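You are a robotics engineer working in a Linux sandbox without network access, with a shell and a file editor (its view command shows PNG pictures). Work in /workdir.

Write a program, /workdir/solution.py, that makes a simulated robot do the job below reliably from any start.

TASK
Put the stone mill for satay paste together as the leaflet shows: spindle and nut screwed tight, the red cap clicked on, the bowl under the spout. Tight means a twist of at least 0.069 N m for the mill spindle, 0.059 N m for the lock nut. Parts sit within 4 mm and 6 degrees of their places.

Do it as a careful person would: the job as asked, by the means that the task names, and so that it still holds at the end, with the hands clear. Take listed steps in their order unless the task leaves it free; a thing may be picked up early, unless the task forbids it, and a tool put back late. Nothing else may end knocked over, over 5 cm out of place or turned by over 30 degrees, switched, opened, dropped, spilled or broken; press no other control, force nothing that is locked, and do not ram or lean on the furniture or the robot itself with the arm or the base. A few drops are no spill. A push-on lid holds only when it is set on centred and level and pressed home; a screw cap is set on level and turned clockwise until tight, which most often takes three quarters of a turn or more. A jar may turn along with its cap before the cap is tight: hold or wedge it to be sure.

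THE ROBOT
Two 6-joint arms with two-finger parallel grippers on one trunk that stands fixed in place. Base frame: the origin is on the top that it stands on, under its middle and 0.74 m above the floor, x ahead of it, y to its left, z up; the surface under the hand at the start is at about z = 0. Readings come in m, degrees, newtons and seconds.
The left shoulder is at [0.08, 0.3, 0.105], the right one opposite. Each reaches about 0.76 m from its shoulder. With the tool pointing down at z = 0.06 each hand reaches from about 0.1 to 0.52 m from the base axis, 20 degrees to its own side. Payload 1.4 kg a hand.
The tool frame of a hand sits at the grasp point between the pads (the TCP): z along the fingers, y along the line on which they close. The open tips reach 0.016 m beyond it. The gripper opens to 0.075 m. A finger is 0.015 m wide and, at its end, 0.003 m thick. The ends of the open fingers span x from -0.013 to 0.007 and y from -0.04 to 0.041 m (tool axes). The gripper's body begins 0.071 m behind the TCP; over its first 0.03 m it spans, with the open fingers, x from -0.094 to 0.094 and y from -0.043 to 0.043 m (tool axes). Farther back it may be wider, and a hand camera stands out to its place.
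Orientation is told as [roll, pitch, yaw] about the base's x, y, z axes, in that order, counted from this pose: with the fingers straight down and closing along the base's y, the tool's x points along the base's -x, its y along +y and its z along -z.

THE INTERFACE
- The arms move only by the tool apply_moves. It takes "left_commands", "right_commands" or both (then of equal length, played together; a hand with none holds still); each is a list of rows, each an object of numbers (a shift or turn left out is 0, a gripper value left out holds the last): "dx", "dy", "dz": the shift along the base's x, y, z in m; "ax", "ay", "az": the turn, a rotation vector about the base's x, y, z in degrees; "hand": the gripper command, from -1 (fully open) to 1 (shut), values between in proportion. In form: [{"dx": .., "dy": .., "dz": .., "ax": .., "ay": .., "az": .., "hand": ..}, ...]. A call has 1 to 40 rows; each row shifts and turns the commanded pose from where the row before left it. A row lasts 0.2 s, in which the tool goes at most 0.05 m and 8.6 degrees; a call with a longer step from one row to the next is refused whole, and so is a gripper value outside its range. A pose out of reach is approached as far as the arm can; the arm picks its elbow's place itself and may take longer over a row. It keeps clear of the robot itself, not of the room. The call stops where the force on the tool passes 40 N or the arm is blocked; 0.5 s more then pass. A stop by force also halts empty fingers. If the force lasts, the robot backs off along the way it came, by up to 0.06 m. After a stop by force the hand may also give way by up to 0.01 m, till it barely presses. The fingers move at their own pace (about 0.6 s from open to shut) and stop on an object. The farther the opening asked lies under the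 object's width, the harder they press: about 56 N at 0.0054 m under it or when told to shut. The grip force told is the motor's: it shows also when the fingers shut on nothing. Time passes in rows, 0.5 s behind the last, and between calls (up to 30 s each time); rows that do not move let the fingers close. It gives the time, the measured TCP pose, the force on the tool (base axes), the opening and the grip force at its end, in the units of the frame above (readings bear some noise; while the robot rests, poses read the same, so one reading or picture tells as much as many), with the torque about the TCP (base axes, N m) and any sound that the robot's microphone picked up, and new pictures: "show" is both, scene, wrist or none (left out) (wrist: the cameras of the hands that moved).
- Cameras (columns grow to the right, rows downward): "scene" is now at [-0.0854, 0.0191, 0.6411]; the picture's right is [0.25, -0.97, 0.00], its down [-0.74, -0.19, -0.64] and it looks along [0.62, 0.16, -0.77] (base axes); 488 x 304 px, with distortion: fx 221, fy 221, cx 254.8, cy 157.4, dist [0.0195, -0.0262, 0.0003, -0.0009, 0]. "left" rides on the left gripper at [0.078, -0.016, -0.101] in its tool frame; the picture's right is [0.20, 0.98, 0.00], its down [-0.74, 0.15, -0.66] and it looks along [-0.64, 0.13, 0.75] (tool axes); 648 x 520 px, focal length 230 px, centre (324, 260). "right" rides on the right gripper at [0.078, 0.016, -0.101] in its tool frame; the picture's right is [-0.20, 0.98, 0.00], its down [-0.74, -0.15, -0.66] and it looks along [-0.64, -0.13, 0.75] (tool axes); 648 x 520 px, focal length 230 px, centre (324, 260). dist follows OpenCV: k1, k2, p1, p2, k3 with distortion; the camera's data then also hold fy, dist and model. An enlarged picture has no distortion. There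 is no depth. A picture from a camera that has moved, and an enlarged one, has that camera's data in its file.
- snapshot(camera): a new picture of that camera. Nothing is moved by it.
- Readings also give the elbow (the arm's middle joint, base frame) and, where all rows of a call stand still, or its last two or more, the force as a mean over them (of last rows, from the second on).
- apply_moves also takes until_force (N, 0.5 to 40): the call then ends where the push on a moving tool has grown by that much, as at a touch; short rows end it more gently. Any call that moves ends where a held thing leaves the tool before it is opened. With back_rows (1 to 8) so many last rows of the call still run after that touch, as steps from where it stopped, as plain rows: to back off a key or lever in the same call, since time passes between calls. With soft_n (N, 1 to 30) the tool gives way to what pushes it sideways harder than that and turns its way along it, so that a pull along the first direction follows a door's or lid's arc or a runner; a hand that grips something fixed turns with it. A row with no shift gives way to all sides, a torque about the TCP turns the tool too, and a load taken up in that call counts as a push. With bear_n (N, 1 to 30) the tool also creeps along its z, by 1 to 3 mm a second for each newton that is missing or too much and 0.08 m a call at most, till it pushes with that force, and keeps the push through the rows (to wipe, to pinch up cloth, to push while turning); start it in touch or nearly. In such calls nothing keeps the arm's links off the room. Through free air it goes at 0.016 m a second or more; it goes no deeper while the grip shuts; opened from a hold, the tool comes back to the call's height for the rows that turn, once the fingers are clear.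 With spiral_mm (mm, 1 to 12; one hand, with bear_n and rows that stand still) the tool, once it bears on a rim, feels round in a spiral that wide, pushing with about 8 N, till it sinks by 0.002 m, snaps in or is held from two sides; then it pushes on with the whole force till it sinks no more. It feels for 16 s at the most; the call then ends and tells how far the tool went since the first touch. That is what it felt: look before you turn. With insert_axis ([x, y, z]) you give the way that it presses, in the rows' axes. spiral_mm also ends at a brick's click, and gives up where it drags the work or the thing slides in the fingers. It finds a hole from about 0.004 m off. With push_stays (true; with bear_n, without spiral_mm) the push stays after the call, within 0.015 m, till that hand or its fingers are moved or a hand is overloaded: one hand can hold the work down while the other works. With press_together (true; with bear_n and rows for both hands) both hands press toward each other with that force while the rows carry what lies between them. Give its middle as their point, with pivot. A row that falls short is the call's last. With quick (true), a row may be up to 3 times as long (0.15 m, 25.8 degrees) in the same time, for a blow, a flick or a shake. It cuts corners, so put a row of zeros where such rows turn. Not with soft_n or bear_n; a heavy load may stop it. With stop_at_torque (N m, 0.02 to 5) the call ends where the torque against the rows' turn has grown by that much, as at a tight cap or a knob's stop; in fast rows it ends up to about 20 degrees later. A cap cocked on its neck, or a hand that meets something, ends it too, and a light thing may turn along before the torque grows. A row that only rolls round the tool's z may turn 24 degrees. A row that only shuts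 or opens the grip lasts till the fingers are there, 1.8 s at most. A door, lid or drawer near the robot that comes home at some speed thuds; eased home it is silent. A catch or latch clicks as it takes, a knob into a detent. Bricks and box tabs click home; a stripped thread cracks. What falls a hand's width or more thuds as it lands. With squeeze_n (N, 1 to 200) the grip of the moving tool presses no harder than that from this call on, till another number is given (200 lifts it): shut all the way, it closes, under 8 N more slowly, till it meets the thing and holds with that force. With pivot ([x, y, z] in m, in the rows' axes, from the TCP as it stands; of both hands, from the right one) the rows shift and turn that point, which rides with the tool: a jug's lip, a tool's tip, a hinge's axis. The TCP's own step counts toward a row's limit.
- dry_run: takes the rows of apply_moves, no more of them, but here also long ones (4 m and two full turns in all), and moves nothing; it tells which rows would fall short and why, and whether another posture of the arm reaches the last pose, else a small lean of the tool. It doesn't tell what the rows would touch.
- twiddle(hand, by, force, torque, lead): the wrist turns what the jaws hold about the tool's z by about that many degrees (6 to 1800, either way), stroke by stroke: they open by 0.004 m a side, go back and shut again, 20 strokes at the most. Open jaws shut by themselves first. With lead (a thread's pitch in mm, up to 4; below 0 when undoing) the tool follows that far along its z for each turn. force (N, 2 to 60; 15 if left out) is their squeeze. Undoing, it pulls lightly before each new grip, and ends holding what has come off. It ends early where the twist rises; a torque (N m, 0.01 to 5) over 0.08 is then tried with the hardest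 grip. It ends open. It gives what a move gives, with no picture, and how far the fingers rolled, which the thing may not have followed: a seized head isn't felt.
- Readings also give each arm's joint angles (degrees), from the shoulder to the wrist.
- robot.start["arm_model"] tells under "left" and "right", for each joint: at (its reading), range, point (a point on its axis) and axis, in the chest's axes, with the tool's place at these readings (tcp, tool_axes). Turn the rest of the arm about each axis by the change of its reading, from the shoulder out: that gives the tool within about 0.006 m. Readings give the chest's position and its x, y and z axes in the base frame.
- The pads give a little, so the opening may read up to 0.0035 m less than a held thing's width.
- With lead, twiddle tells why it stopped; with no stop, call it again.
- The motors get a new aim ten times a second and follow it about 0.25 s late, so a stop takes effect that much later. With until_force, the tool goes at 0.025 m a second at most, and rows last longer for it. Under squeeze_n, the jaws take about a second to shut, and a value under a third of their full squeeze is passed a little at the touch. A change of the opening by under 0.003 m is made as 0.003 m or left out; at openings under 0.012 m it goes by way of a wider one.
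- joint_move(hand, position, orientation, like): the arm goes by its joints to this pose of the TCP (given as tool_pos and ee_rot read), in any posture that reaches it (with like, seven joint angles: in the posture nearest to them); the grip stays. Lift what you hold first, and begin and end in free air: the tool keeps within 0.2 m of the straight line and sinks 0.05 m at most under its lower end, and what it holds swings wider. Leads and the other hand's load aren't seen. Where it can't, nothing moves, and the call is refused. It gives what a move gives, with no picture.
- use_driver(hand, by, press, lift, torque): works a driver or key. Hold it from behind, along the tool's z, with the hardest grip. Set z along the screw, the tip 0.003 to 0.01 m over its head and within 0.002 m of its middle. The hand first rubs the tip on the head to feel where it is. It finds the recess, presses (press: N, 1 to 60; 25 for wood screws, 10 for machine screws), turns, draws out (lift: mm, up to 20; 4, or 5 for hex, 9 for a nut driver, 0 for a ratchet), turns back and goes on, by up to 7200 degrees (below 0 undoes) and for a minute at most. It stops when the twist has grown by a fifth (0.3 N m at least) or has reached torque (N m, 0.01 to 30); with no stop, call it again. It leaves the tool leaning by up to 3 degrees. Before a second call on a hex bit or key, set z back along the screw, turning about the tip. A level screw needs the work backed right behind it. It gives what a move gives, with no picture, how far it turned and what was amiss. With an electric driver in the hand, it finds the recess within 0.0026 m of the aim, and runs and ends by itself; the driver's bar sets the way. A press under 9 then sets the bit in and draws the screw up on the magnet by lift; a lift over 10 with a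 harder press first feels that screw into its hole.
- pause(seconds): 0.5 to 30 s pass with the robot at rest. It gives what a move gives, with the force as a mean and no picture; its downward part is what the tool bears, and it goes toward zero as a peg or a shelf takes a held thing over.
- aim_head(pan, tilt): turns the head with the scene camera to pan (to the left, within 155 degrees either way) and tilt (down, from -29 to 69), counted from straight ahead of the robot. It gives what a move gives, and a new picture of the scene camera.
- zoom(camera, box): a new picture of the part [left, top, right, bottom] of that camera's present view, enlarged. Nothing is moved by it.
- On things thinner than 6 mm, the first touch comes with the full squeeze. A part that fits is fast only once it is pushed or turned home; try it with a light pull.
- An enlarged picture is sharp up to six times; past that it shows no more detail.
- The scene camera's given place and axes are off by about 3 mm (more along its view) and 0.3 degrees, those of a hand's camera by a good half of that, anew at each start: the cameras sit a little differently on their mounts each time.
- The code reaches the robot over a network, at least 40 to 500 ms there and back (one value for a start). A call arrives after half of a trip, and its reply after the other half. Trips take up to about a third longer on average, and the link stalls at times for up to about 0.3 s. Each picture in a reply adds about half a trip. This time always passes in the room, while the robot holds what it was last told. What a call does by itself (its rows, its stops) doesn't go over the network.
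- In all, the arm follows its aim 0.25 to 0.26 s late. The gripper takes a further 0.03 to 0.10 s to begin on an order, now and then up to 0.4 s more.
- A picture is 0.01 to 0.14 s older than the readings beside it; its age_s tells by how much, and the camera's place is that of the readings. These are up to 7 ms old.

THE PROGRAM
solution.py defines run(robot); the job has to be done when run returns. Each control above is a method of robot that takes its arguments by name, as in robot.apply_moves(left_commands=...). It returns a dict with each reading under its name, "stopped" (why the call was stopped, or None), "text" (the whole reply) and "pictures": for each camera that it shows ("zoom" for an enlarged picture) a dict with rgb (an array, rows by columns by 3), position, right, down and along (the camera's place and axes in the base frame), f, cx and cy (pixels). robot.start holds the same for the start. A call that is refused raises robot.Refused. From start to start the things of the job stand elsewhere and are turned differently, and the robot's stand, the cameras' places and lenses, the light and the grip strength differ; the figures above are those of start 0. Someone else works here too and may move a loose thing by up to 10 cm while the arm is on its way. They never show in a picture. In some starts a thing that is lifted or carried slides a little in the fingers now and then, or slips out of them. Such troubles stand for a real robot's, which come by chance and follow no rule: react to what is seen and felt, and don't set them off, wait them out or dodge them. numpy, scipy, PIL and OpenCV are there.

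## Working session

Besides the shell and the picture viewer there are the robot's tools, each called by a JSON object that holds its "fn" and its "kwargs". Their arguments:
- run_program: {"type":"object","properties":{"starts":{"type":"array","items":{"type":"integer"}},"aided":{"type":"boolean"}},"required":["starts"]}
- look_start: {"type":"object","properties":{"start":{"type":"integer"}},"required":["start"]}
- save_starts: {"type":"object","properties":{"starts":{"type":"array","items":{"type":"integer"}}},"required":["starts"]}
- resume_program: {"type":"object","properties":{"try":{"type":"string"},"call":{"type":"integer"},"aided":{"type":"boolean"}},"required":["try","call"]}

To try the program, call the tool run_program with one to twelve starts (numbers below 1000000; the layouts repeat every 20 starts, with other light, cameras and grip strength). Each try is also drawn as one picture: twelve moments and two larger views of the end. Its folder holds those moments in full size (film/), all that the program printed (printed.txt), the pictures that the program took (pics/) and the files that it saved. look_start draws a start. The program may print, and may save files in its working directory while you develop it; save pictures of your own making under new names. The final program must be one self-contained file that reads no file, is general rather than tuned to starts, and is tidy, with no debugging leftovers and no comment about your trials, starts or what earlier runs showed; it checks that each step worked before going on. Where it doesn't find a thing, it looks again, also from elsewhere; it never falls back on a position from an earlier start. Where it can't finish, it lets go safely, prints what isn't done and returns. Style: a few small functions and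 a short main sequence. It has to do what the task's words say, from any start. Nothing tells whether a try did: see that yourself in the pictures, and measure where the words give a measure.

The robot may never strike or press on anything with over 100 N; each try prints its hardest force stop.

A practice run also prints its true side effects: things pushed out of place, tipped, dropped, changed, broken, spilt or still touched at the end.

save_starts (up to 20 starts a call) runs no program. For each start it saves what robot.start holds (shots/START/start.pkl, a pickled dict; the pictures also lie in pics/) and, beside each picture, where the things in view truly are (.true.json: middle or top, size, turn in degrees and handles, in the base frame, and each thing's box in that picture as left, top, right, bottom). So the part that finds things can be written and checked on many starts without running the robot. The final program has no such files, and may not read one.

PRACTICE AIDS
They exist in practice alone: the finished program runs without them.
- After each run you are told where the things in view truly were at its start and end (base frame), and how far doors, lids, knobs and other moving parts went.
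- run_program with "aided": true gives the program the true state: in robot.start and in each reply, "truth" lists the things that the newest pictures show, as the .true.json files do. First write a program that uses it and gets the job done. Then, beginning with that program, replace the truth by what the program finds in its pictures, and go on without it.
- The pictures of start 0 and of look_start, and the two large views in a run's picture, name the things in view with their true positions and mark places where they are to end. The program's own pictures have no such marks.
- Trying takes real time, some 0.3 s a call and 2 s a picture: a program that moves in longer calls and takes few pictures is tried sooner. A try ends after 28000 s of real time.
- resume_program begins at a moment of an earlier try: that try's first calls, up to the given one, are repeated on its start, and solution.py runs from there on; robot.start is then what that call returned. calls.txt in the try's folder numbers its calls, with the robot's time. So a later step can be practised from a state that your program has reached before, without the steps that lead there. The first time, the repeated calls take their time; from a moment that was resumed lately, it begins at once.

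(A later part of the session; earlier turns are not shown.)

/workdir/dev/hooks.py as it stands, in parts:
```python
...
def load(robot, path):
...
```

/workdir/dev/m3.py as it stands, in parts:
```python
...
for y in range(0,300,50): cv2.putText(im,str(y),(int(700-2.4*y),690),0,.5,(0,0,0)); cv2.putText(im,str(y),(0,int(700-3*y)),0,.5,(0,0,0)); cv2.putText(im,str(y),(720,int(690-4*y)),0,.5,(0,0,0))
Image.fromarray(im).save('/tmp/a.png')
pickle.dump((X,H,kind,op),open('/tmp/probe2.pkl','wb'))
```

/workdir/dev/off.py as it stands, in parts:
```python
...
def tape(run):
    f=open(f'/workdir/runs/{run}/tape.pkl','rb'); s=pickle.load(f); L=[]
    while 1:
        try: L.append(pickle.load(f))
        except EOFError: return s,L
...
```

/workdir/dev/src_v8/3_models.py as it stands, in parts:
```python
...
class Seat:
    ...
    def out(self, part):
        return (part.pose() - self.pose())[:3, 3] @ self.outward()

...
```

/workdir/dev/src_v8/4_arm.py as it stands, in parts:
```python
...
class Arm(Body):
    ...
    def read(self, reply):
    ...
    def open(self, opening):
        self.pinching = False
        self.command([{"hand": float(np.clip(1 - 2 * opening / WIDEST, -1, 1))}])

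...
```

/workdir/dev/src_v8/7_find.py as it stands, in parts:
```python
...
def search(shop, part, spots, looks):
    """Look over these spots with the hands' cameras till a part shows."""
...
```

{"fn": "run_program", "kwargs": {"starts": [108,109,110,111,112,113,114,115,116,117,118,119]}}

```text
start 108: the program ran to its end; ended at 1878 s after 1312 calls; force stops 0; side effects: none; picture: runs/033_start108/film.png
truly, at the start (base frame, m): brass bearing ring middle [0.274, 0.185, 0.019], turned -90.0 degrees; upper millstone middle [0.353, 0.338, 0.034], turned 144.0 degrees; crank arm middle [0.193, -0.197, 0.042], turned 151.0 degrees; drive peg middle [0.5, 0.429, 0.007], turned 32.0 degrees; white washer middle [0.274, 0.12, 0.018], turned -90.0 degrees; crank grip middle [0.563, -0.124, 0.025], turned -102.0 degrees; feed hopper middle [0.492, 0.166, 0.039], turned -102.0 degrees; small blue bowl middle [0.378, -0.247, 0.025], turned 95.0 degrees; mill spindle middle [0.474, 0.345, 0.055], turned -90.0 degrees; lock nut middle [0.293, 0.07, 0.016], turned 127.0 degrees; grip cap middle [0.194, -0.009, 0.011], turned 104.0 degrees; stone mill base middle [0.414, -0.02, 0.054], turned -90.0 degrees; stone mill board middle [0.374, -0.015, 0.014], turned -90.0 degrees; stone mill leaflet middle [0.669, -0.015, 0.133], turned -90.0 degrees
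truly, at the end (base frame, m): upper millstone middle [0.415, 0.024, 0.124], turned -91.0 degrees; crank arm middle [0.414, -0.022, 0.182], turned -90.0 degrees; drive peg middle [0.414, -0.013, 0.146], turned -59.0 degrees; white washer middle [0.414, 0.023, 0.163], turned -157.0 degrees; crank grip middle [0.413, -0.067, 0.182], turned -22.0 degrees; feed hopper middle [0.416, 0.061, 0.15], turned -141.0 degrees; small blue bowl middle [0.415, -0.097, 0.039], turned 85.0 degrees; mill spindle middle [0.414, 0.024, 0.135], turned -137.0 degrees; lock nut middle [0.414, 0.024, 0.172], turned 150.0 degrees; grip cap middle [0.413, -0.068, 0.214], turned -53.0 degrees
The mill is put together.

start 109: the program ran to its end; ended at 1599 s after 1149 calls; force stops 0; side effects: none; picture: runs/033_start109/film.png
truly, at the start (base frame, m): brass bearing ring middle [0.224, 0.135, 0.019], turned -90.0 degrees; upper millstone middle [0.296, 0.274, 0.034], turned -71.0 degrees; crank arm middle [0.16, 0.029, 0.045], turned 40.0 degrees; drive peg middle [0.503, 0.376, 0.027], turned 131.0 degrees; white washer middle [0.225, 0.071, 0.018], turned -90.0 degrees; crank grip middle [0.311, -0.326, 0.033], turned 111.0 degrees; feed hopper middle [0.454, 0.191, 0.039], turned 100.0 degrees; small blue bowl middle [0.451, -0.314, 0.025], turned -16.0 degrees; mill spindle middle [0.424, 0.295, 0.055], turned -90.0 degrees; lock nut middle [0.169, 0.158, 0.016], turned -177.0 degrees; grip cap middle [0.091, -0.104, 0.007], turned -58.0 degrees; stone mill base middle [0.364, -0.07, 0.054], turned -90.0 degrees; stone mill board middle [0.324, -0.065, 0.014], turned -90.0 degrees; stone mill leaflet middle [0.616, -0.108, 0.133], turned -90.0 degrees
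truly, at the end (base frame, m): upper millstone middle [0.364, -0.025, 0.124], turned -90.0 degrees; crank arm middle [0.363, -0.071, 0.182], turned -90.0 degrees; drive peg middle [0.364, -0.062, 0.146], turned 45.0 degrees; white washer middle [0.364, -0.025, 0.163], turned -173.0 degrees; crank grip middle [0.363, -0.116, 0.182], turned 140.0 degrees; feed hopper middle [0.364, 0.012, 0.15], turned 103.0 degrees; small blue bowl middle [0.364, -0.148, 0.039], turned -7.0 degrees; mill spindle middle [0.364, -0.025, 0.135], turned -139.0 degrees; lock nut middle [0.364, -0.025, 0.172], turned 125.0 degrees; grip cap middle [0.363, -0.117, 0.214], turned -160.0 degrees; stone mill leaflet middle [0.616, -0.108, 0.133], turned -90.0 degrees
feed hopper: it does not lie as it did
The mill is put together.

start 110: the program ran to its end; ended at 1825 s after 1203 calls; force stops 0; side effects: none; picture: runs/033_start110/film.png
truly, at the start (base frame, m): brass bearing ring middle [0.274, 0.185, 0.019], turned -90.0 degrees; upper millstone middle [0.305, 0.345, 0.034], turned 22.0 degrees; crank arm middle [0.226, -0.275, 0.044], turned -175.0 degrees; drive peg middle [0.441, 0.284, 0.036], turned -109.0 degrees; white washer middle [0.274, 0.12, 0.018], turned -90.0 degrees; crank grip middle [0.539, -0.238, 0.033], turned 127.0 degrees; small blue bowl middle [0.447, -0.374, 0.025], turned -112.0 degrees; mill spindle middle [0.474, 0.345, 0.055], turned -90.0 degrees; lock nut middle [0.311, -0.212, 0.016], turned 45.0 degrees; grip cap middle [0.236, -0.155, 0.016], turned 130.0 degrees; stone mill base middle [0.414, -0.02, 0.054], turned -90.0 degrees; stone mill board middle [0.374, -0.015, 0.014], turned -90.0 degrees; stone mill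 leaflet middle [0.669, -0.015, 0.133], turned -90.0 degrees
truly, at the end (base frame, m): upper millstone middle [0.414, 0.025, 0.124], turned -90.0 degrees; crank arm middle [0.414, -0.021, 0.182], turned -90.0 degrees; drive peg middle [0.414, -0.013, 0.146], turned -180.0 degrees; white washer middle [0.414, 0.024, 0.163], turned -144.0 degrees; crank grip middle [0.414, -0.066, 0.182], turned 122.0 degrees; feed hopper middle [0.414, 0.061, 0.15], turned -177.0 degrees; small blue bowl middle [0.413, -0.098, 0.039], turned -69.0 degrees; mill spindle middle [0.414, 0.025, 0.135], turned -134.0 degrees; lock nut middle [0.414, 0.025, 0.172], turned 30.0 degrees; grip cap middle [0.414, -0.067, 0.214], turned 146.0 degrees
The mill is put together.

start 111: the program ran to its end; ended at 1635 s after 1152 calls; force stops 0; side effects: none; picture: runs/033_start111/film.png
truly, at the start (base frame, m): brass bearing ring middle [0.274, 0.185, 0.019], turned -90.0 degrees; upper millstone middle [0.332, 0.347, 0.034], turned -65.0 degrees; crank arm middle [0.233, -0.285, 0.048], turned 126.0 degrees; drive peg middle [0.523, 0.337, 0.036], turned 172.0 degrees; white washer middle [0.274, 0.12, 0.018], turned -90.0 degrees; crank grip middle [0.353, -0.263, 0.033], turned -179.0 degrees; feed hopper middle [0.225, 0.253, 0.039], turned 171.0 degrees; small blue bowl middle [0.42, -0.217, 0.025], turned -92.0 degrees; mill spindle middle [0.474, 0.345, 0.055], turned -90.0 degrees; lock nut middle [0.285, 0.018, 0.016], turned 21.0 degrees; grip cap middle [0.27, -0.153, 0.016], turned -35.0 degrees; stone mill base middle [0.414, -0.02, 0.054], turned -90.0 degrees; stone mill board middle [0.374, -0.015, 0.014], turned -90.0 degrees; stone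 mill leaflet middle [0.662, 0.032, 0.133], turned -91.0 degrees
truly, at the end (base frame, m): upper millstone middle [0.414, 0.025, 0.124], turned -90.0 degrees; crank arm middle [0.415, -0.021, 0.182], turned -90.0 degrees; drive peg middle [0.414, -0.012, 0.146], turned 71.0 degrees; white washer middle [0.414, 0.024, 0.163], turned 163.0 degrees; crank grip middle [0.415, -0.065, 0.182], turned -160.0 degrees; feed hopper middle [0.415, 0.062, 0.15], turned 91.0 degrees; small blue bowl middle [0.414, -0.096, 0.039], turned -101.0 degrees; mill spindle middle [0.414, 0.025, 0.135], turned -137.0 degrees; lock nut middle [0.414, 0.025, 0.172], turned 10.0 degrees; grip cap middle [0.415, -0.067, 0.214], turned -82.0 degrees
The mill is put together.

start 112: the program ran to its end; ended at 1749 s after 1225 calls; force stops 0; side effects: none; picture: runs/033_start112/film.png
truly, at the start (base frame, m): brass bearing ring middle [0.274, 0.235, 0.019], turned -90.0 degrees; upper millstone middle [0.407, 0.292, 0.034], turned 86.0 degrees; crank arm middle [0.317, -0.204, 0.044], turned 137.0 degrees; drive peg middle [0.463, 0.191, 0.036], turned -110.0 degrees; white washer middle [0.274, 0.17, 0.018], turned -90.0 degrees; crank grip middle [0.538, -0.23, 0.033], turned -24.0 degrees; feed hopper middle [0.431, 0.478, 0.03], turned -41.0 degrees; small blue bowl middle [0.516, -0.161, 0.025], turned 113.0 degrees; lock nut middle [0.145, 0.149, 0.007], turned 54.0 degrees; grip cap middle [0.217, 0.034, 0.016], turned -125.0 degrees; stone mill base middle [0.414, 0.03, 0.054], turned -90.0 degrees; stone mill board middle [0.374, 0.035, 0.014], turned -90.0 degrees; stone mill leaflet middle [0.669, 0.035, 0.133], turned -90.0 degrees
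truly, at the end (base frame, m): upper millstone middle [0.415, 0.074, 0.124], turned -89.0 degrees; crank arm middle [0.413, 0.029, 0.182], turned -91.0 degrees; drive peg middle [0.414, 0.037, 0.147], turned 175.0 degrees; white washer middle [0.414, 0.074, 0.163], turned 175.0 degrees; crank grip middle [0.413, -0.016, 0.182], turned 6.0 degrees; feed hopper middle [0.414, 0.111, 0.15], turned -128.0 degrees; small blue bowl middle [0.415, -0.048, 0.039], turned 114.0 degrees; mill spindle middle [0.414, 0.074, 0.135], turned -131.0 degrees; lock nut middle [0.414, 0.074, 0.172], turned -3.0 degrees; grip cap middle [0.413, -0.017, 0.214], turned -100.0 degrees
crank arm: the arm met something
The mill is put together.

start 113: the program ran to its end; ended at 1983 s after 1174 calls; force stops 0; side effects: none; picture: runs/033_start113/film.png
truly, at the start (base frame, m): brass bearing ring middle [0.274, 0.185, 0.019], turned -90.0 degrees; upper millstone middle [0.498, 0.421, 0.03], turned 89.0 degrees; crank arm middle [0.28, -0.149, 0.044], turned 77.0 degrees; drive peg middle [0.397, 0.43, 0.027], turned 172.0 degrees; white washer middle [0.274, 0.12, 0.018], turned -90.0 degrees; crank grip middle [0.384, -0.344, 0.033], turned -95.0 degrees; feed hopper middle [0.339, 0.262, 0.039], turned 80.0 degrees; small blue bowl middle [0.46, -0.387, 0.025], turned 175.0 degrees; mill spindle middle [0.474, 0.345, 0.055], turned -90.0 degrees; lock nut middle [0.123, 0.051, 0.007], turned 177.0 degrees; grip cap middle [0.159, -0.019, 0.007], turned 14.0 degrees; stone mill base middle [0.414, -0.02, 0.054], turned -90.0 degrees; stone mill board middle [0.374, -0.015, 0.014], turned -90.0 degrees; stone mill leaflet middle [0.661, -0.005,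 0.133], turned -89.0 degrees
truly, at the end (base frame, m): upper millstone middle [0.414, 0.025, 0.124], turned -91.0 degrees; crank arm middle [0.414, -0.021, 0.182], turned -89.0 degrees; drive peg middle [0.414, -0.012, 0.146], turned 73.0 degrees; white washer middle [0.414, 0.024, 0.163], turned 141.0 degrees; crank grip middle [0.415, -0.065, 0.182], turned -54.0 degrees; feed hopper middle [0.415, 0.061, 0.15], turned 26.0 degrees; small blue bowl middle [0.415, -0.096, 0.039], turned -142.0 degrees; mill spindle middle [0.414, 0.025, 0.135], turned -136.0 degrees; lock nut middle [0.414, 0.025, 0.172], turned -95.0 degrees; grip cap middle [0.415, -0.067, 0.214], turned -39.0 degrees
The mill is put together.

start 114: the program ran to its end; ended at 2104 s after 1486 calls; force stops 0; side effects: none; picture: runs/033_start114/film.png
truly, at the start (base frame, m): brass bearing ring middle [0.274, 0.135, 0.019], turned -90.0 degrees; upper millstone middle [0.346, 0.342, 0.034], turned 134.0 degrees; crank arm middle [0.261, -0.286, 0.049], turned 11.0 degrees; drive peg middle [0.506, 0.291, 0.036], turned -142.0 degrees; white washer middle [0.274, 0.07, 0.018], turned -90.0 degrees; crank grip middle [0.51, -0.269, 0.033], turned -169.0 degrees; feed hopper middle [0.391, 0.129, 0.039], turned 135.0 degrees; small blue bowl middle [0.386, -0.372, 0.025], turned 17.0 degrees; mill spindle middle [0.474, 0.295, 0.055], turned -90.0 degrees; lock nut middle [0.243, 0.188, 0.016], turned -49.0 degrees; grip cap middle [0.218, -0.138, 0.016], turned 147.0 degrees; stone mill base middle [0.414, -0.07, 0.054], turned -90.0 degrees; stone mill board middle [0.374, -0.065, 0.014], turned -90.0 degrees; stone mill leaflet middle [0.664, -0.004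, 0.133], turned -89.0 degrees
truly, at the end (base frame, m): upper millstone middle [0.414, -0.025, 0.124], turned -87.0 degrees; crank arm middle [0.414, -0.072, 0.182], turned -90.0 degrees; drive peg middle [0.414, -0.063, 0.147], turned 153.0 degrees; white washer middle [0.413, -0.026, 0.163], turned 169.0 degrees; crank grip middle [0.414, -0.117, 0.182], turned -110.0 degrees; feed hopper middle [0.412, 0.012, 0.15], turned 108.0 degrees; small blue bowl middle [0.414, -0.146, 0.039], turned -155.0 degrees; mill spindle middle [0.414, -0.025, 0.135], turned -131.0 degrees; lock nut middle [0.414, -0.025, 0.172], turned -83.0 degrees; grip cap middle [0.414, -0.118, 0.214], turned 153.0 degrees
crank grip: it does not go in
The mill is put together.

start 115: the program ran to its end; ended at 1877 s after 1161 calls; force stops 0; side effects: none; picture: runs/033_start115/film.png
truly, at the start (base frame, m): brass bearing ring middle [0.224, 0.135, 0.019], turned -90.0 degrees; upper millstone middle [0.224, 0.282, 0.034], turned 73.0 degrees; crank arm middle [0.197, -0.003, 0.044], turned -23.0 degrees; drive peg middle [0.3, 0.14, 0.036], turned 38.0 degrees; white washer middle [0.224, 0.07, 0.018], turned -90.0 degrees; crank grip middle [0.482, -0.106, 0.033], turned 89.0 degrees; feed hopper middle [0.34, 0.19, 0.039], turned 134.0 degrees; small blue bowl middle [0.308, -0.32, 0.025], turned -80.0 degrees; mill spindle middle [0.424, 0.295, 0.055], turned -90.0 degrees; lock nut middle [0.134, 0.182, 0.013], turned 94.0 degrees; grip cap middle [0.087, -0.112, 0.007], turned -37.0 degrees; stone mill base middle [0.364, -0.07, 0.054], turned -90.0 degrees; stone mill board middle [0.324, -0.065, 0.014], turned -90.0 degrees; stone mill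 leaflet middle [0.611, 0.049, 0.133], turned -91.0 degrees
truly, at the end (base frame, m): upper millstone middle [0.365, -0.025, 0.124], turned -90.0 degrees; crank arm middle [0.363, -0.071, 0.182], turned -90.0 degrees; drive peg middle [0.364, -0.062, 0.146], turned 44.0 degrees; white washer middle [0.364, -0.026, 0.163], turned 174.0 degrees; crank grip middle [0.363, -0.115, 0.182], turned 69.0 degrees; feed hopper middle [0.364, 0.011, 0.15], turned 98.0 degrees; small blue bowl middle [0.363, -0.147, 0.039], turned -59.0 degrees; mill spindle middle [0.364, -0.025, 0.135], turned -139.0 degrees; lock nut middle [0.364, -0.025, 0.172], turned -124.0 degrees; grip cap middle [0.363, -0.117, 0.214], turned -135.0 degrees
The mill is put together.

start 116: the program ran to its end; ended at 2103 s after 1412 calls; force stops 0; side effects: none; picture: runs/033_start116/film.png
truly, at the start (base frame, m): brass bearing ring middle [0.274, 0.185, 0.019], turned -90.0 degrees; upper millstone middle [0.31, 0.374, 0.034], turned -178.0 degrees; crank arm middle [0.275, -0.257, 0.051], turned 81.0 degrees; white washer middle [0.274, 0.12, 0.018], turned -90.0 degrees; crank grip middle [0.471, -0.268, 0.033], turned 106.0 degrees; feed hopper middle [0.379, 0.176, 0.039], turned -144.0 degrees; small blue bowl middle [0.388, -0.279, 0.025], turned 81.0 degrees; mill spindle middle [0.474, 0.345, 0.055], turned -90.0 degrees; lock nut middle [0.324, 0.215, 0.016], turned 83.0 degrees; grip cap middle [0.232, -0.154, 0.016], turned -104.0 degrees; stone mill base middle [0.414, -0.02, 0.054], turned -90.0 degrees; stone mill board middle [0.374, -0.015, 0.014], turned -90.0 degrees; stone mill leaflet middle [0.661, -0.069, 0.133], turned -91.0 degrees
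truly, at the end (base frame, m): upper millstone middle [0.413, 0.025, 0.124], turned -89.0 degrees; crank arm middle [0.413, -0.021, 0.182], turned -90.0 degrees; drive peg middle [0.413, -0.012, 0.146], turned 143.0 degrees; white washer middle [0.413, 0.024, 0.163], turned -178.0 degrees; crank grip middle [0.413, -0.066, 0.182], turned 153.0 degrees; feed hopper middle [0.413, 0.062, 0.15], turned 176.0 degrees; small blue bowl middle [0.414, -0.097, 0.039], turned 90.0 degrees; mill spindle middle [0.413, 0.024, 0.135], turned -141.0 degrees; lock nut middle [0.413, 0.024, 0.172], turned 78.0 degrees; grip cap middle [0.413, -0.067, 0.214], turned -153.0 degrees
feed hopper: it has turned in the fingers
The mill is put together.

start 117: the program ran to its end; ended at 1681 s after 1190 calls; force stops 0; side effects: none; picture: runs/033_start117/film.png
truly, at the start (base frame, m): brass bearing ring middle [0.274, 0.185, 0.019], turned -90.0 degrees; upper millstone middle [0.353, 0.334, 0.034], turned 47.0 degrees; crank arm middle [0.244, -0.205, 0.046], turned 60.0 degrees; drive peg middle [0.45, 0.183, 0.036], turned -160.0 degrees; white washer middle [0.274, 0.12, 0.018], turned -90.0 degrees; crank grip middle [0.562, -0.024, 0.025], turned -79.0 degrees; feed hopper middle [0.374, 0.192, 0.039], turned 89.0 degrees; small blue bowl middle [0.51, -0.274, 0.025], turned 144.0 degrees; mill spindle middle [0.474, 0.345, 0.055], turned -90.0 degrees; lock nut middle [0.322, 0.208, 0.016], turned 119.0 degrees; grip cap middle [0.209, -0.062, 0.016], turned 62.0 degrees; stone mill base middle [0.414, -0.02, 0.054], turned -90.0 degrees; stone mill board middle [0.374, -0.015, 0.014], turned -90.0 degrees; stone mill leaflet middle [0.669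, -0.015, 0.133], turned -90.0 degrees
truly, at the end (base frame, m): upper millstone middle [0.414, 0.026, 0.124], turned -90.0 degrees; crank arm middle [0.414, -0.02, 0.182], turned -90.0 degrees; drive peg middle [0.414, -0.011, 0.146], turned -177.0 degrees; white washer middle [0.413, 0.024, 0.163], turned 133.0 degrees; crank grip middle [0.414, -0.065, 0.182], turned -38.0 degrees; feed hopper middle [0.414, 0.063, 0.15], turned 49.0 degrees; small blue bowl middle [0.414, -0.097, 0.039], turned 154.0 degrees; mill spindle middle [0.413, 0.025, 0.135], turned -129.0 degrees; lock nut middle [0.413, 0.025, 0.172], turned 111.0 degrees; grip cap middle [0.414, -0.066, 0.214], turned 4.0 degrees
The mill is put together.

start 118: the program ran to its end; ended at 2066 s after 1154 calls; force stops 0; side effects: none; picture: runs/033_start118/film.png
truly, at the start (base frame, m): brass bearing ring middle [0.274, 0.235, 0.019], turned -90.0 degrees; upper millstone middle [0.322, 0.369, 0.034], turned -103.0 degrees; crank arm middle [0.197, -0.172, 0.043], turned -154.0 degrees; drive peg middle [0.436, 0.479, 0.027], turned 156.0 degrees; white washer middle [0.274, 0.17, 0.018], turned -90.0 degrees; crank grip middle [0.372, -0.332, 0.033], turned 80.0 degrees; feed hopper middle [0.551, 0.337, 0.03], turned 14.0 degrees; small blue bowl middle [0.53, -0.253, 0.025], turned 115.0 degrees; mill spindle middle [0.474, 0.395, 0.055], turned -90.0 degrees; lock nut middle [0.194, 0.176, 0.009], turned -165.0 degrees; grip cap middle [0.255, -0.065, 0.016], turned -156.0 degrees; stone mill base middle [0.414, 0.03, 0.054], turned -90.0 degrees; stone mill board middle [0.374, 0.035, 0.014], turned -90.0 degrees; stone mill leaflet middle [0.669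, 0.029, 0.133], turned -90.0 degrees
truly, at the end (base frame, m): upper millstone middle [0.414, 0.075, 0.124], turned -91.0 degrees; crank arm middle [0.414, 0.029, 0.182], turned -91.0 degrees; drive peg middle [0.414, 0.037, 0.146], turned 43.0 degrees; white washer middle [0.415, 0.074, 0.163], turned -137.0 degrees; crank grip middle [0.413, -0.017, 0.182], turned 122.0 degrees; feed hopper middle [0.415, 0.112, 0.15], turned -49.0 degrees; small blue bowl middle [0.415, -0.047, 0.039], turned -76.0 degrees; mill spindle middle [0.414, 0.075, 0.135], turned -128.0 degrees; lock nut middle [0.414, 0.075, 0.172], turned 152.0 degrees; grip cap middle [0.413, -0.017, 0.214], turned -137.0 degrees
spindle: it does not lie as it did
The mill is put together.

start 119: the program ran to its end; ended at 1758 s after 1187 calls; force stops 0; side effects: none; picture: runs/033_start119/film.png
truly, at the start (base frame, m): brass bearing ring middle [0.274, 0.285, 0.019], turned -90.0 degrees; upper millstone middle [0.234, 0.385, 0.034], turned 38.0 degrees; crank arm middle [0.167, -0.188, 0.035], turned -100.0 degrees; drive peg middle [0.542, 0.379, 0.036], turned 104.0 degrees; white washer middle [0.274, 0.22, 0.018], turned -90.0 degrees; crank grip middle [0.463, -0.144, 0.033], turned -72.0 degrees; feed hopper middle [0.456, 0.526, 0.03], turned 57.0 degrees; small blue bowl middle [0.498, -0.249, 0.025], turned -127.0 degrees; mill spindle middle [0.474, 0.445, 0.055], turned -90.0 degrees; lock nut middle [0.288, -0.111, 0.016], turned 42.0 degrees; grip cap middle [0.251, -0.013, 0.016], turned -151.0 degrees; fire extinguisher middle [-0.199, 0.609, 0.02], turned 0.0 degrees; stone mill base middle [0.414, 0.08, 0.054], turned -90.0 degrees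; stone mill board middle [0.374, 0.085, 0.014], turned -90.0 degrees; stone mill leaflet middle [0.665, 0.041, 0.133], turned -92.0 degrees
truly, at the end (base frame, m): upper millstone middle [0.415, 0.124, 0.124], turned -91.0 degrees; crank arm middle [0.415, 0.079, 0.182], turned -90.0 degrees; drive peg middle [0.415, 0.087, 0.146], turned -9.0 degrees; white washer middle [0.414, 0.124, 0.163], turned 168.0 degrees; crank grip middle [0.414, 0.034, 0.182], turned -54.0 degrees; feed hopper middle [0.416, 0.161, 0.15], turned -37.0 degrees; small blue bowl middle [0.415, 0.002, 0.039], turned -89.0 degrees; mill spindle middle [0.415, 0.124, 0.135], turned -138.0 degrees; lock nut middle [0.415, 0.124, 0.172], turned 97.0 degrees; grip cap middle [0.415, 0.033, 0.214], turned -102.0 degrees; stone mill base middle [0.415, 0.079, 0.054], turned -90.0 degrees
The mill is put together.
```

View /workdir/runs/033_start118/film.png

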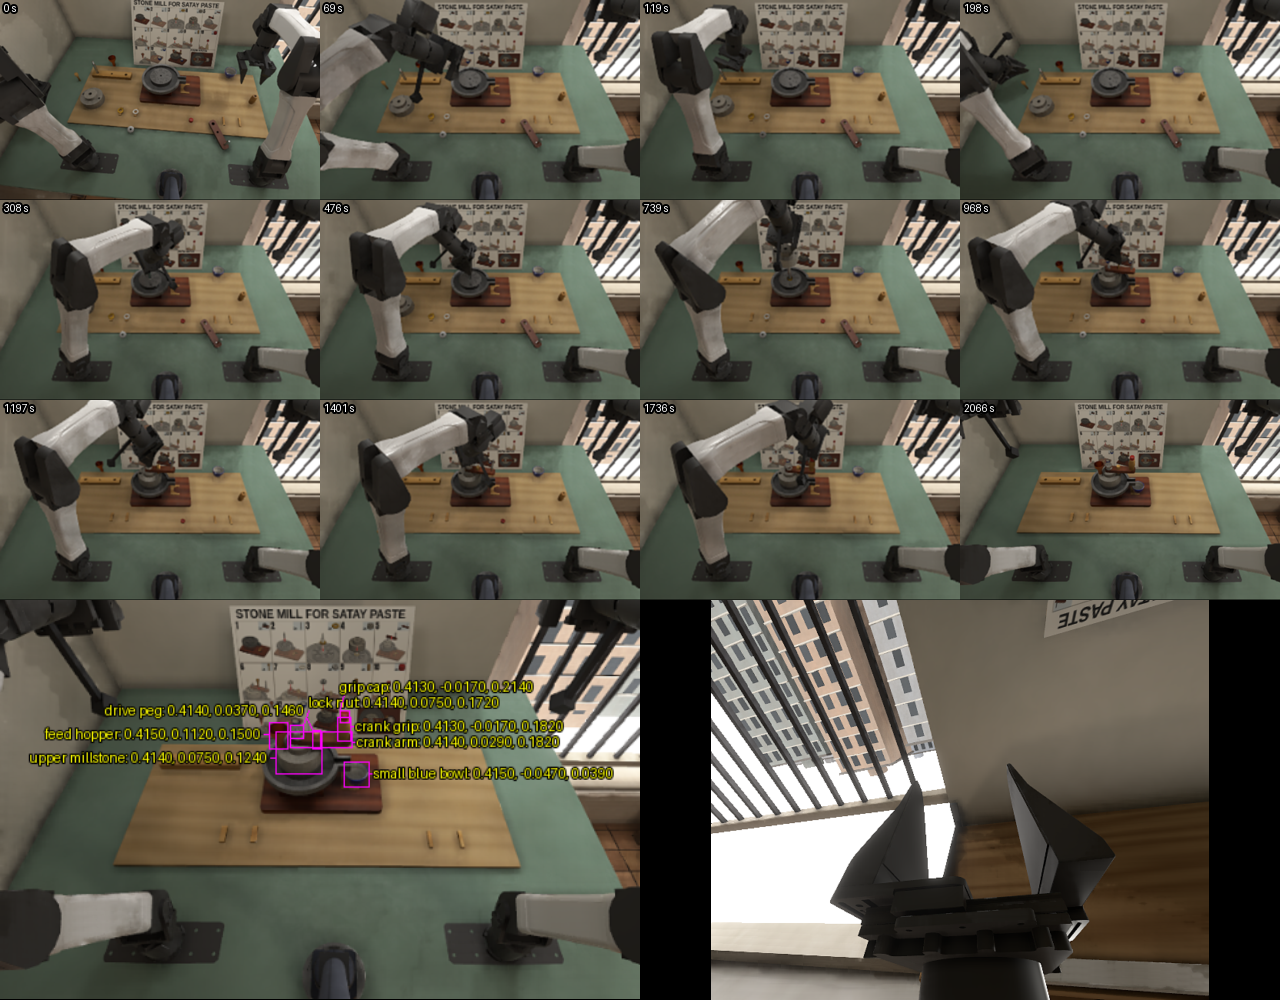

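```bash
cd /workdir; head -c 1500 runs/033_start118/calls.txt; echo; grep -c . runs/033_start118/calls.txt; grep -i "torque" runs/033_start118/calls.txt | tail -8 | cut -c1-250; grep -il "snap" runs/033_*/calls.txt | wc -l
```

```text
1 1.7 s apply_moves
2 6.7 s apply_moves
3 8.6 s apply_moves
4 13.6 s apply_moves
5 15.0 s aim_head
6 25.6 s zoom
7 26.3 s zoom
8 26.8 s zoom
9 27.3 s zoom
10 27.8 s zoom
11 28.4 s zoom
12 28.9 s zoom
13 29.4 s zoom
14 29.9 s zoom
15 30.5 s zoom
16 31.0 s zoom
17 31.6 s zoom
18 32.2 s zoom
19 32.8 s snapshot
20 34.2 s snapshot
21 69.2 s apply_moves
22 69.5 s snapshot
23 70.4 s zoom
24 75.7 s apply_moves
25 76.0 s snapshot
26 76.8 s zoom
27 82.1 s apply_moves
28 82.5 s snapshot
29 83.2 s zoom
30 88.3 s apply_moves
31 93.3 s apply_moves
32 93.7 s snapshot
33 94.4 s zoom
34 99.7 s apply_moves
35 100.0 s snapshot
36 100.8 s zoom
37 106.0 s apply_moves
38 106.4 s snapshot
39 107.1 s zoom
40 112.3 s apply_moves
41 119.2 s apply_moves
42 119.5 s snapshot
43 124.3 s zoom
44 132.2 s apply_moves
45 132.6 s zoom
46 133.3 s dry_run
47 137.0 s dry_run
48 138.3 s apply_moves
49 143.3 s apply_moves
50 143.6 s snapshot
51 144.2 s zoom
52 146.4 s apply_moves
53 151.4 s apply_moves
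54 151.7 s zoom
55 152.3 s zoom
56 152.8 s zoom
57 153.3 s zoom
58 153.8 s zoom
59 154.4 s zoom
60 154.9 s zoom
61 155.5 s zoom
62 155.9 s zoom
63 156.6 s zoom
64 157.1 s zoom
65 157.6 s zoom
66 158.0 s zoom
67 158.5 s zoom
68 159.0 s zoom
69 159.6 s snapshot
70 160.7 s snapshot
71 198.0 s apply_moves
72 198.3 s snapshot
73 202.9 s zoom
74 211.1 s apply_moves
75 211.4 s zoom
76 212.2 s dry_run
77 212.8 s dry_run
78 213.9 s apply_moves
79 218.9 s apply_moves
80 219.2 s snapshot
81 219.8 s zoom
82 222.3 s apply_moves
8
1154
12
```

```bash
cd /workdir; grep -i "torque\|snap\|crack\|thud" runs/033_start118/calls.txt | cut -c1-200 | tail -30; export OMP_NUM_THREADS=1; cat > /tmp/x.py <<'E'
import pickle,numpy as np,sys,glob,re
for run in sorted(glob.glob('/workdir/runs/032_*')):
    f=open(run+'/tape.pkl','rb'); s=pickle.load(f); n=0; out=[]; T={}; last=0
    while 1:
        try: name,kw,r=pickle.load(f); n+=1
        except EOFError: break
        for t in r.get('truth',[]):
            if t['name'] in('mill spindle','lock nut') and last and n-last<12 and T.get(t['name'])!=t['yaw']: out.append('%s=%d'%(t['name'][:1],t['yaw']))
            T[t['name']]=t['yaw']
        if 'stop_at_torque' in kw and r['stopped']:
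            h='left' if 'left_commands' in kw else 'right'; last=n
            m=re.search(r'stopped in row (\d+).*',r['text'])
            out.append('[%d r%s Mz %.2f]'%(n,m[1],r[h+'_moment'][2])); txt=m[0]
    print(run[-2:],*out)
print(txt)
E
python3 /tmp/x.py
```

```text
855 1606.6 s snapshot
876 1631.4 s snapshot
884 1641.0 s snapshot
889 1654.4 s snapshot
897 1672.4 s snapshot
913 1698.3 s snapshot
918 1703.5 s snapshot
923 1707.4 s snapshot
937 1722.9 s snapshot
951 1744.9 s snapshot
957 1759.0 s snapshot
981 1792.8 s snapshot
987 1807.1 s snapshot
1005 1831.7 s snapshot
1011 1846.3 s snapshot
1030 1873.5 s snapshot
1035 1885.9 s snapshot
1043 1902.5 s snapshot
1060 1930.6 s snapshot
1065 1936.2 s snapshot
1070 1940.6 s snapshot
1085 1957.6 s snapshot
1093 1966.4 s snapshot
1098 1979.7 s snapshot
1106 1999.5 s snapshot
1118 2022.0 s snapshot
1122 2025.9 s snapshot
1127 2030.0 s snapshot
1140 2044.5 s snapshot
1148 2053.8 s snapshot
50 [239 r5 Mz -0.09] m=-137 [245 r3 Mz -0.06] [988 r10 Mz -0.09] l=43 [996 r2 Mz -0.08] l=42
51 [232 r5 Mz -0.12] m=-129 [238 r2 Mz -0.09] [788 r18 Mz -0.03] [796 r2 Mz -0.12]
52 [223 r3 Mz -0.18] m=-126 [229 r3 Mz -0.13] [813 r14 Mz -0.15] m=-132 l=-18 [819 r2 Mz -0.18]
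54 [224 r5 Mz -0.20] m=-127 [233 r2 Mz -0.07] [805 r9 Mz -0.05] l=-74 [963 r4 Mz -0.19] m=-128 l=-78 [971 r5 Mz -0.12]
56 [249 r6 Mz -0.11] m=-135 [255 r2 Mz -0.10] [940 r14 Mz -0.16] l=63 l=64 [946 r3 Mz -0.16]
59 [215 r3 Mz -0.10] [221 r3 Mz -0.05] m=-137 [886 r10 Mz -0.16] [896 r3 Mz -0.13]
66 [232 r6 Mz -0.14] [244 r2 Mz -0.09] [993 r13 Mz -0.17] m=-129 l=-120 [999 r2 Mz -0.17]
68 [92 r3 Mz -0.06] m=-129 [281 r4 Mz -0.08] m=112 [287 r2 Mz -0.10] [1097 r17 Mz -0.06] m=109 l=114 [1107 r3 Mz -0.04]
82 [217 r5 Mz -0.12] m=-131 [223 r3 Mz -0.14] [836 r16 Mz -0.16] [844 r3 Mz -0.15]
84 [232 r6 Mz -0.17] m=-140 m=-138 [238 r2 Mz -0.08] [804 r8 Mz -0.04] [948 r15 Mz -0.13] l=52 [954 r2 Mz -0.10] l=53
93 [225 r7 Mz -0.20] m=-137 [235 r2 Mz -0.09] [947 r3 Mz -0.11] l=66 [953 r3 Mz -0.09]
97 [256 r6 Mz -0.12] m=175 [262 r2 Mz -0.09] [889 r14 Mz -0.13] l=102 [898 r3 Mz -0.11]
stopped in row 3 (left hand): the torque grew by the amount asked; the commanded pose is now the measured one
```

```bash
cd /workdir; for r in 109 112 114 116 118; do echo == $r; cat runs/033_start$r/printed.txt; awk '{k=$4} k=="dry_run" && p!="dry_run" {printf "plan@%s ", $1} k=="zoom"{z++; if(z==12) printf "survey@%s ", $1} k!="zoom"{z=0} {p=k} END{print ""}' runs/033_start$r/calls.txt; done; ls runs/033_start112/pics | head -5;  cat dev/pics.py
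```

```text
== 109
feed hopper: it does not lie as it did
The mill is put together.
survey@17 plan@46 plan@241 plan@311 plan@380 plan@448 plan@531 plan@591 plan@824 plan@889 plan@945 survey@966 plan@977 plan@1094 
== 112
crank arm: the arm met something
The mill is put together.
survey@17 plan@46 plan@247 plan@346 plan@446 survey@482 plan@493 plan@559 plan@648 plan@708 plan@921 plan@988 plan@1095 plan@1160 
== 114
crank grip: it does not go in
The mill is put together.
survey@17 plan@46 plan@257 plan@330 plan@432 plan@499 plan@627 plan@692 plan@909 survey@1178 plan@1189 plan@1266 plan@1362 plan@1428 
== 116
feed hopper: it has turned in the fingers
The mill is put together.
survey@17 plan@46 plan@255 plan@327 plan@425 plan@519 plan@648 plan@833 plan@1034 plan@1107 survey@1210 plan@1219 survey@1281 plan@1292 plan@1354 
== 118
spindle: it does not lie as it did
The mill is put together.
survey@17 plan@46 survey@65 plan@76 plan@269 plan@336 plan@406 plan@478 plan@565 plan@628 plan@829 plan@893 plan@1039 plan@1102 
000_left.json
000_left.png
000_right.json
000_right.png
000_scene.json
from off import *
# pics.py cols RUN:n ... the overlay (or raw picture) nearest at or before call n
ims=[];T={}
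for a in sys.argv[2:]:
    r,n=a.split(':'); raw=n.endswith('r'); r=r.replace('_','_start'); n=int(n.rstrip('r'))
    if not raw:
        while not os.path.exists(f:=f'/workdir/runs/{r}/ov_{n:04d}.jpg'): n-=1
        im=cv2.imread(f)[...,::-1].copy()
    else:
        if r not in T: T[r]=tape(r)[1]
        while not T[r][n-1][2].get('pictures'): n-=1
        k,p=list(T[r][n-1][2]['pictures'].items())[0]; im=(255*(p['rgb']/255)**.7).astype('u1')
        if p['down'][2]>0: im=im[::-1,::-1].copy()
    W=min(520,1500//int(sys.argv[1])); im=cv2.resize(im,(W,int(W*im.shape[0]/im.shape[1])),interpolation=cv2.INTER_AREA)
    cv2.putText(im,'%s:%d'%(a.split(':')[0],n),(3,18),0,.6,(255,255,0),2); ims.append(im)
tile(ims,int(sys.argv[1]))
```

```bash
cd /workdir; cat > dev/cp.py <<'E'
# cp.py cols RUN:n ... pictures of a clean run at or before picture number n
import sys,glob,cv2,numpy as np,json
ims=[]; C=int(sys.argv[1]); W=min(520,1500//C)
for a in sys.argv[2:]:
    r,n=a.split(':'); F=sorted(glob.glob('/workdir/runs/%s/pics/*.png'%r.replace('_','_start')),key=lambda f:int(f.split('/')[-1].split('_')[0]))
    f=[f for f in F if int(f.split('/')[-1].split('_')[0])<=int(n)][-1]
    im=(255*(cv2.imread(f)/255)**.7).astype('u1')
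    try:
        if json.load(open(f[:-3]+'json'))['down'][2]>0: im=im[::-1,::-1].copy()
    except Exception: pass
    im=cv2.resize(im,(W,int(W*im.shape[0]/im.shape[1])),interpolation=cv2.INTER_AREA); cv2.putText(im,r+':'+f.split('/')[-1][:-4],(3,18),0,.55,(0,255,255),2); ims.append(im)
H=max(i.shape[0] for i in ims); ims=[np.pad(i,((0,H-i.shape[0]),(0,0),(0,0))) for i in ims]; ims+=[0*ims[0]]*(-len(ims)%C)
cv2.imwrite('/tmp/a.png',np.vstack([np.hstack(ims[i:i+C]) for i in range(0,len(ims),C)]))
E
sed -n 440,495p runs/033_start112/calls.txt | awk '{printf "%s:%s:%s ",$1,$2,substr($4,1,4)}'; echo; ls runs/033_start112/pics | grep png | sort -n | awk -F_ '$1>=440 && $1<=495' | tr '\n' ' '; cat runs/033_start112/pics/$(ls runs/033_start112/pics | grep zoom.json | head -1)
```

```text
440:692.1:zoom 441:697.6:appl 442:697.6:snap 443:701.0:zoom 444:706.2:appl 445:706.3:zoom 446:706.9:dry_ 447:707.5:dry_ 448:708.5:appl 449:713.2:appl 450:713.3:snap 451:713.6:zoom 452:715.3:appl 453:716.5:appl 454:716.6:zoom 455:718.1:appl 456:719.3:appl 457:719.3:zoom 458:720.7:appl 459:721.9:appl 460:723.0:appl 461:724.2:appl 462:725.4:appl 463:726.4:appl 464:728.1:appl 465:728.9:appl 466:729.9:appl 467:730.6:appl 468:731.4:appl 469:733.0:appl 470:737.7:appl 471:737.8:zoom 472:737.9:zoom 473:738.7:zoom 474:738.8:zoom 475:738.9:zoom 476:739.0:zoom 477:739.2:zoom 478:739.3:zoom 479:739.4:zoom 480:739.5:zoom 481:739.6:zoom 482:739.7:zoom 483:739.8:zoom 484:739.9:zoom 485:740.0:zoom 486:740.1:snap 487:740.7:snap 488:775.4:appl 489:775.5:snap 490:777.4:zoom 491:782.5:appl 492:782.6:zoom 493:783.2:dry_ 494:783.8:dry_ 495:784.8:appl 
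444_left.png 445_zoom.png 446_zoom.png 453_left.png 454_zoom.png 456_zoom.png 459_left.png 460_zoom.png 462_zoom.png 466_zoom.png 480_left.png 481_zoom.png 483_zoom.png 485_right.png 486_zoom.png 488_zoom.png 493_right.png 494_zoom.png {"position": [-0.088, 0.0, 0.6345], "right": [0.0009, -1.0, 0.0], "down": [-0.82, -0.0008, -0.5724], "along": [0.5723, 0.0005, -0.82], "f": 1084.5, "cx": 287.2, "cy": 261.8, "age_s": 0.017}
```

```bash
cd /workdir; ls runs/033_start112/pics | grep png | sort -n | wc -l;  ls runs/033_start112/pics | grep png | sort -n | sed -n '1,30p' | tr '\n' ' '; echo; ls runs/033_start112/pics | grep png | sort -n | tail -3; grep -c "zoom\|snap\|aim_" runs/033_start112/calls.txt; head -30 runs/033_start112/calls.txt | awk '{printf "%s:%s ",$1,substr($4,1,4)}'
```

```text
364
000_left.png 000_right.png 000_scene.png 007_scene.png 008_zoom.png 010_zoom.png 011_zoom.png 012_zoom.png 013_zoom.png 014_zoom.png 015_zoom.png 016_zoom.png 017_zoom.png 018_zoom.png 019_zoom.png 020_zoom.png 021_zoom.png 022_scene.png 023_scene.png 026_left.png 027_zoom.png 030_left.png 031_zoom.png 034_left.png 035_zoom.png 039_right.png 040_zoom.png 043_right.png 044_zoom.png 047_right.png 
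1283_zoom.png
1284_zoom.png
1285_zoom.png
361
1:appl 2:appl 3:appl 4:appl 5:aim_ 6:zoom 7:zoom 8:zoom 9:zoom 10:zoom 11:zoom 12:zoom 13:zoom 14:zoom 15:zoom 16:zoom 17:zoom 18:zoom 19:snap 20:snap 21:appl 22:snap 23:zoom 24:appl 25:snap 26:zoom 27:appl 28:snap 29:zoom 30:appl 
```

```bash
cd /workdir; python3 - <<'E'
s=open('dev/cp.py').read()
s=s.replace("    f=[f for f in F if int(f.split('/')[-1].split('_')[0])<=int(n)][-1]\n","""    N=[0]*3+[int(l.split()[0]) for l in open('/workdir/runs/%s/calls.txt'%r.replace('_','_start')) if l.split()[3] in('zoom','snapshot','aim_head')]
    n,f=[(k,f) for k,f in zip(N,F) if k<=int(n)][-1]
""").replace("r+':'+f.split('/')[-1][:-4]","'%s:%d'%(r,n)")
open('dev/cp.py','w').write(s)
E
python3 dev/cp.py 3 033_112:443 033_112:451 033_112:454 033_112:457 033_112:489 033_112:490
```

```text
(no output)
```

View /tmp/a.png

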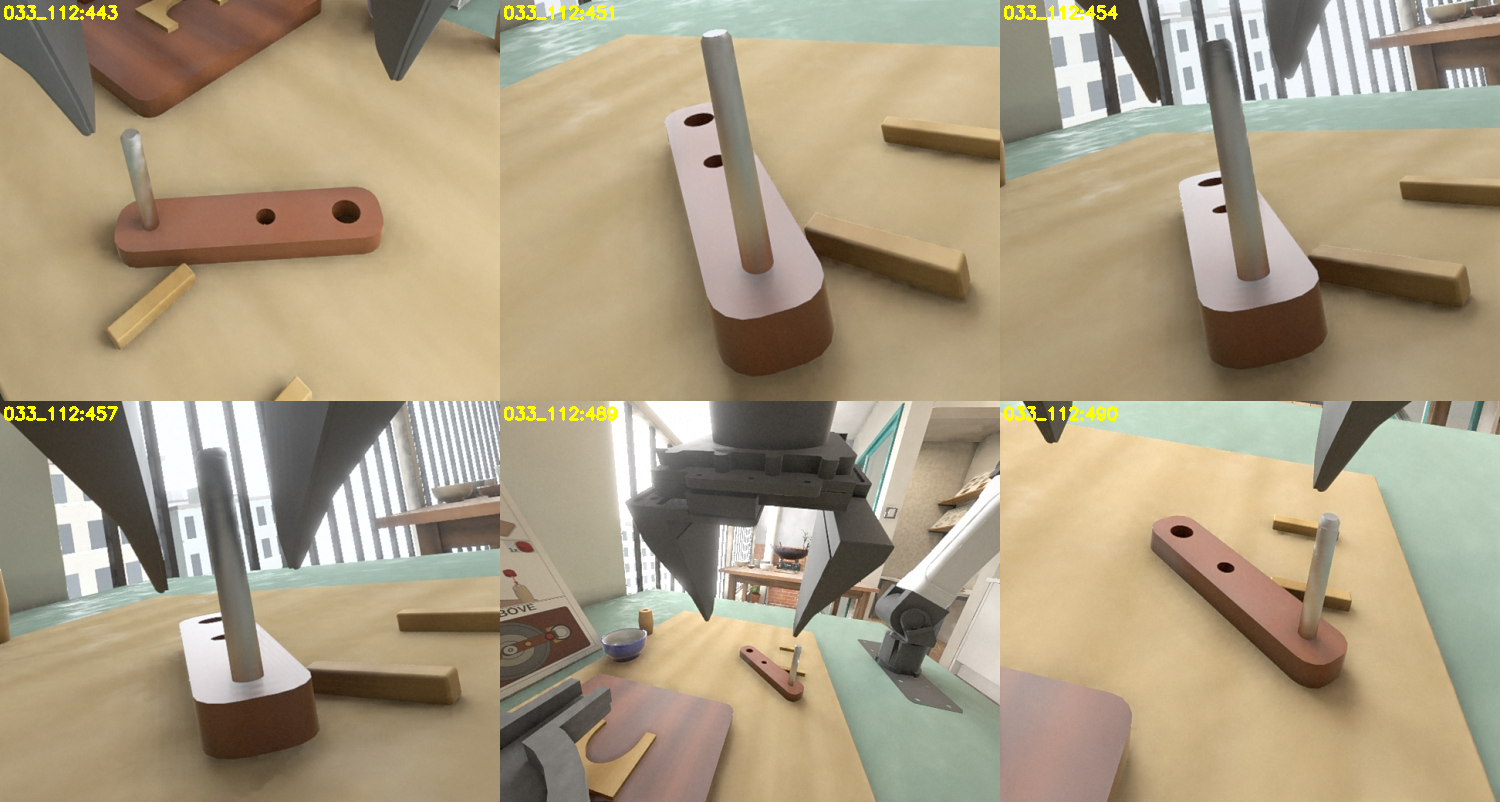

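```bash
cd /workdir; sed -n 905,1170p runs/033_start114/calls.txt | awk '{printf "%s%s", ($4=="snapshot"?"\n"$1":":""),substr($4,1,1)}' | tr '\n' ' '; echo; python3 dev/cp.py 4 033_114:938 033_114:939 033_114:949 033_114:950  033_114:975 033_114:976  033_114:1000 033_114:1001 033_114:1060 033_114:1061 033_114:1150 033_114:1151
```

```text
 905:szazddaa 913:szaaaazaazaaaaaaa 930:szzaaaaaaa 940:szzaa 945:szzaaaaaaa 955:szzaa 960:szzaa 965:szzaa 970:szzaaaaaaaa 981:szzaaa 987:szza 991:szzaa 996:szzaaaaaaa 1006:szzaa 1011:szzaa 1016:szzaa 1021:szzaaaaaaaa 1032:szzaa 1037:szzaa 1042:szzaa 1047:szzaaaaaaaaaaaa 1062:szzaa 1067:szzaa 1072:szzaa 1077:szzaaaaaaaa 1088:szzaa 1093:szzaa 1098:szzaa 1103:szzaaaaaaaa 1114:szzaa 1119:szzaa 1124:szzaa 1129:szzaaaaaaaaaaa 1143:szzaaaaaaaaaaaaaaaaaaaaazzzz
```

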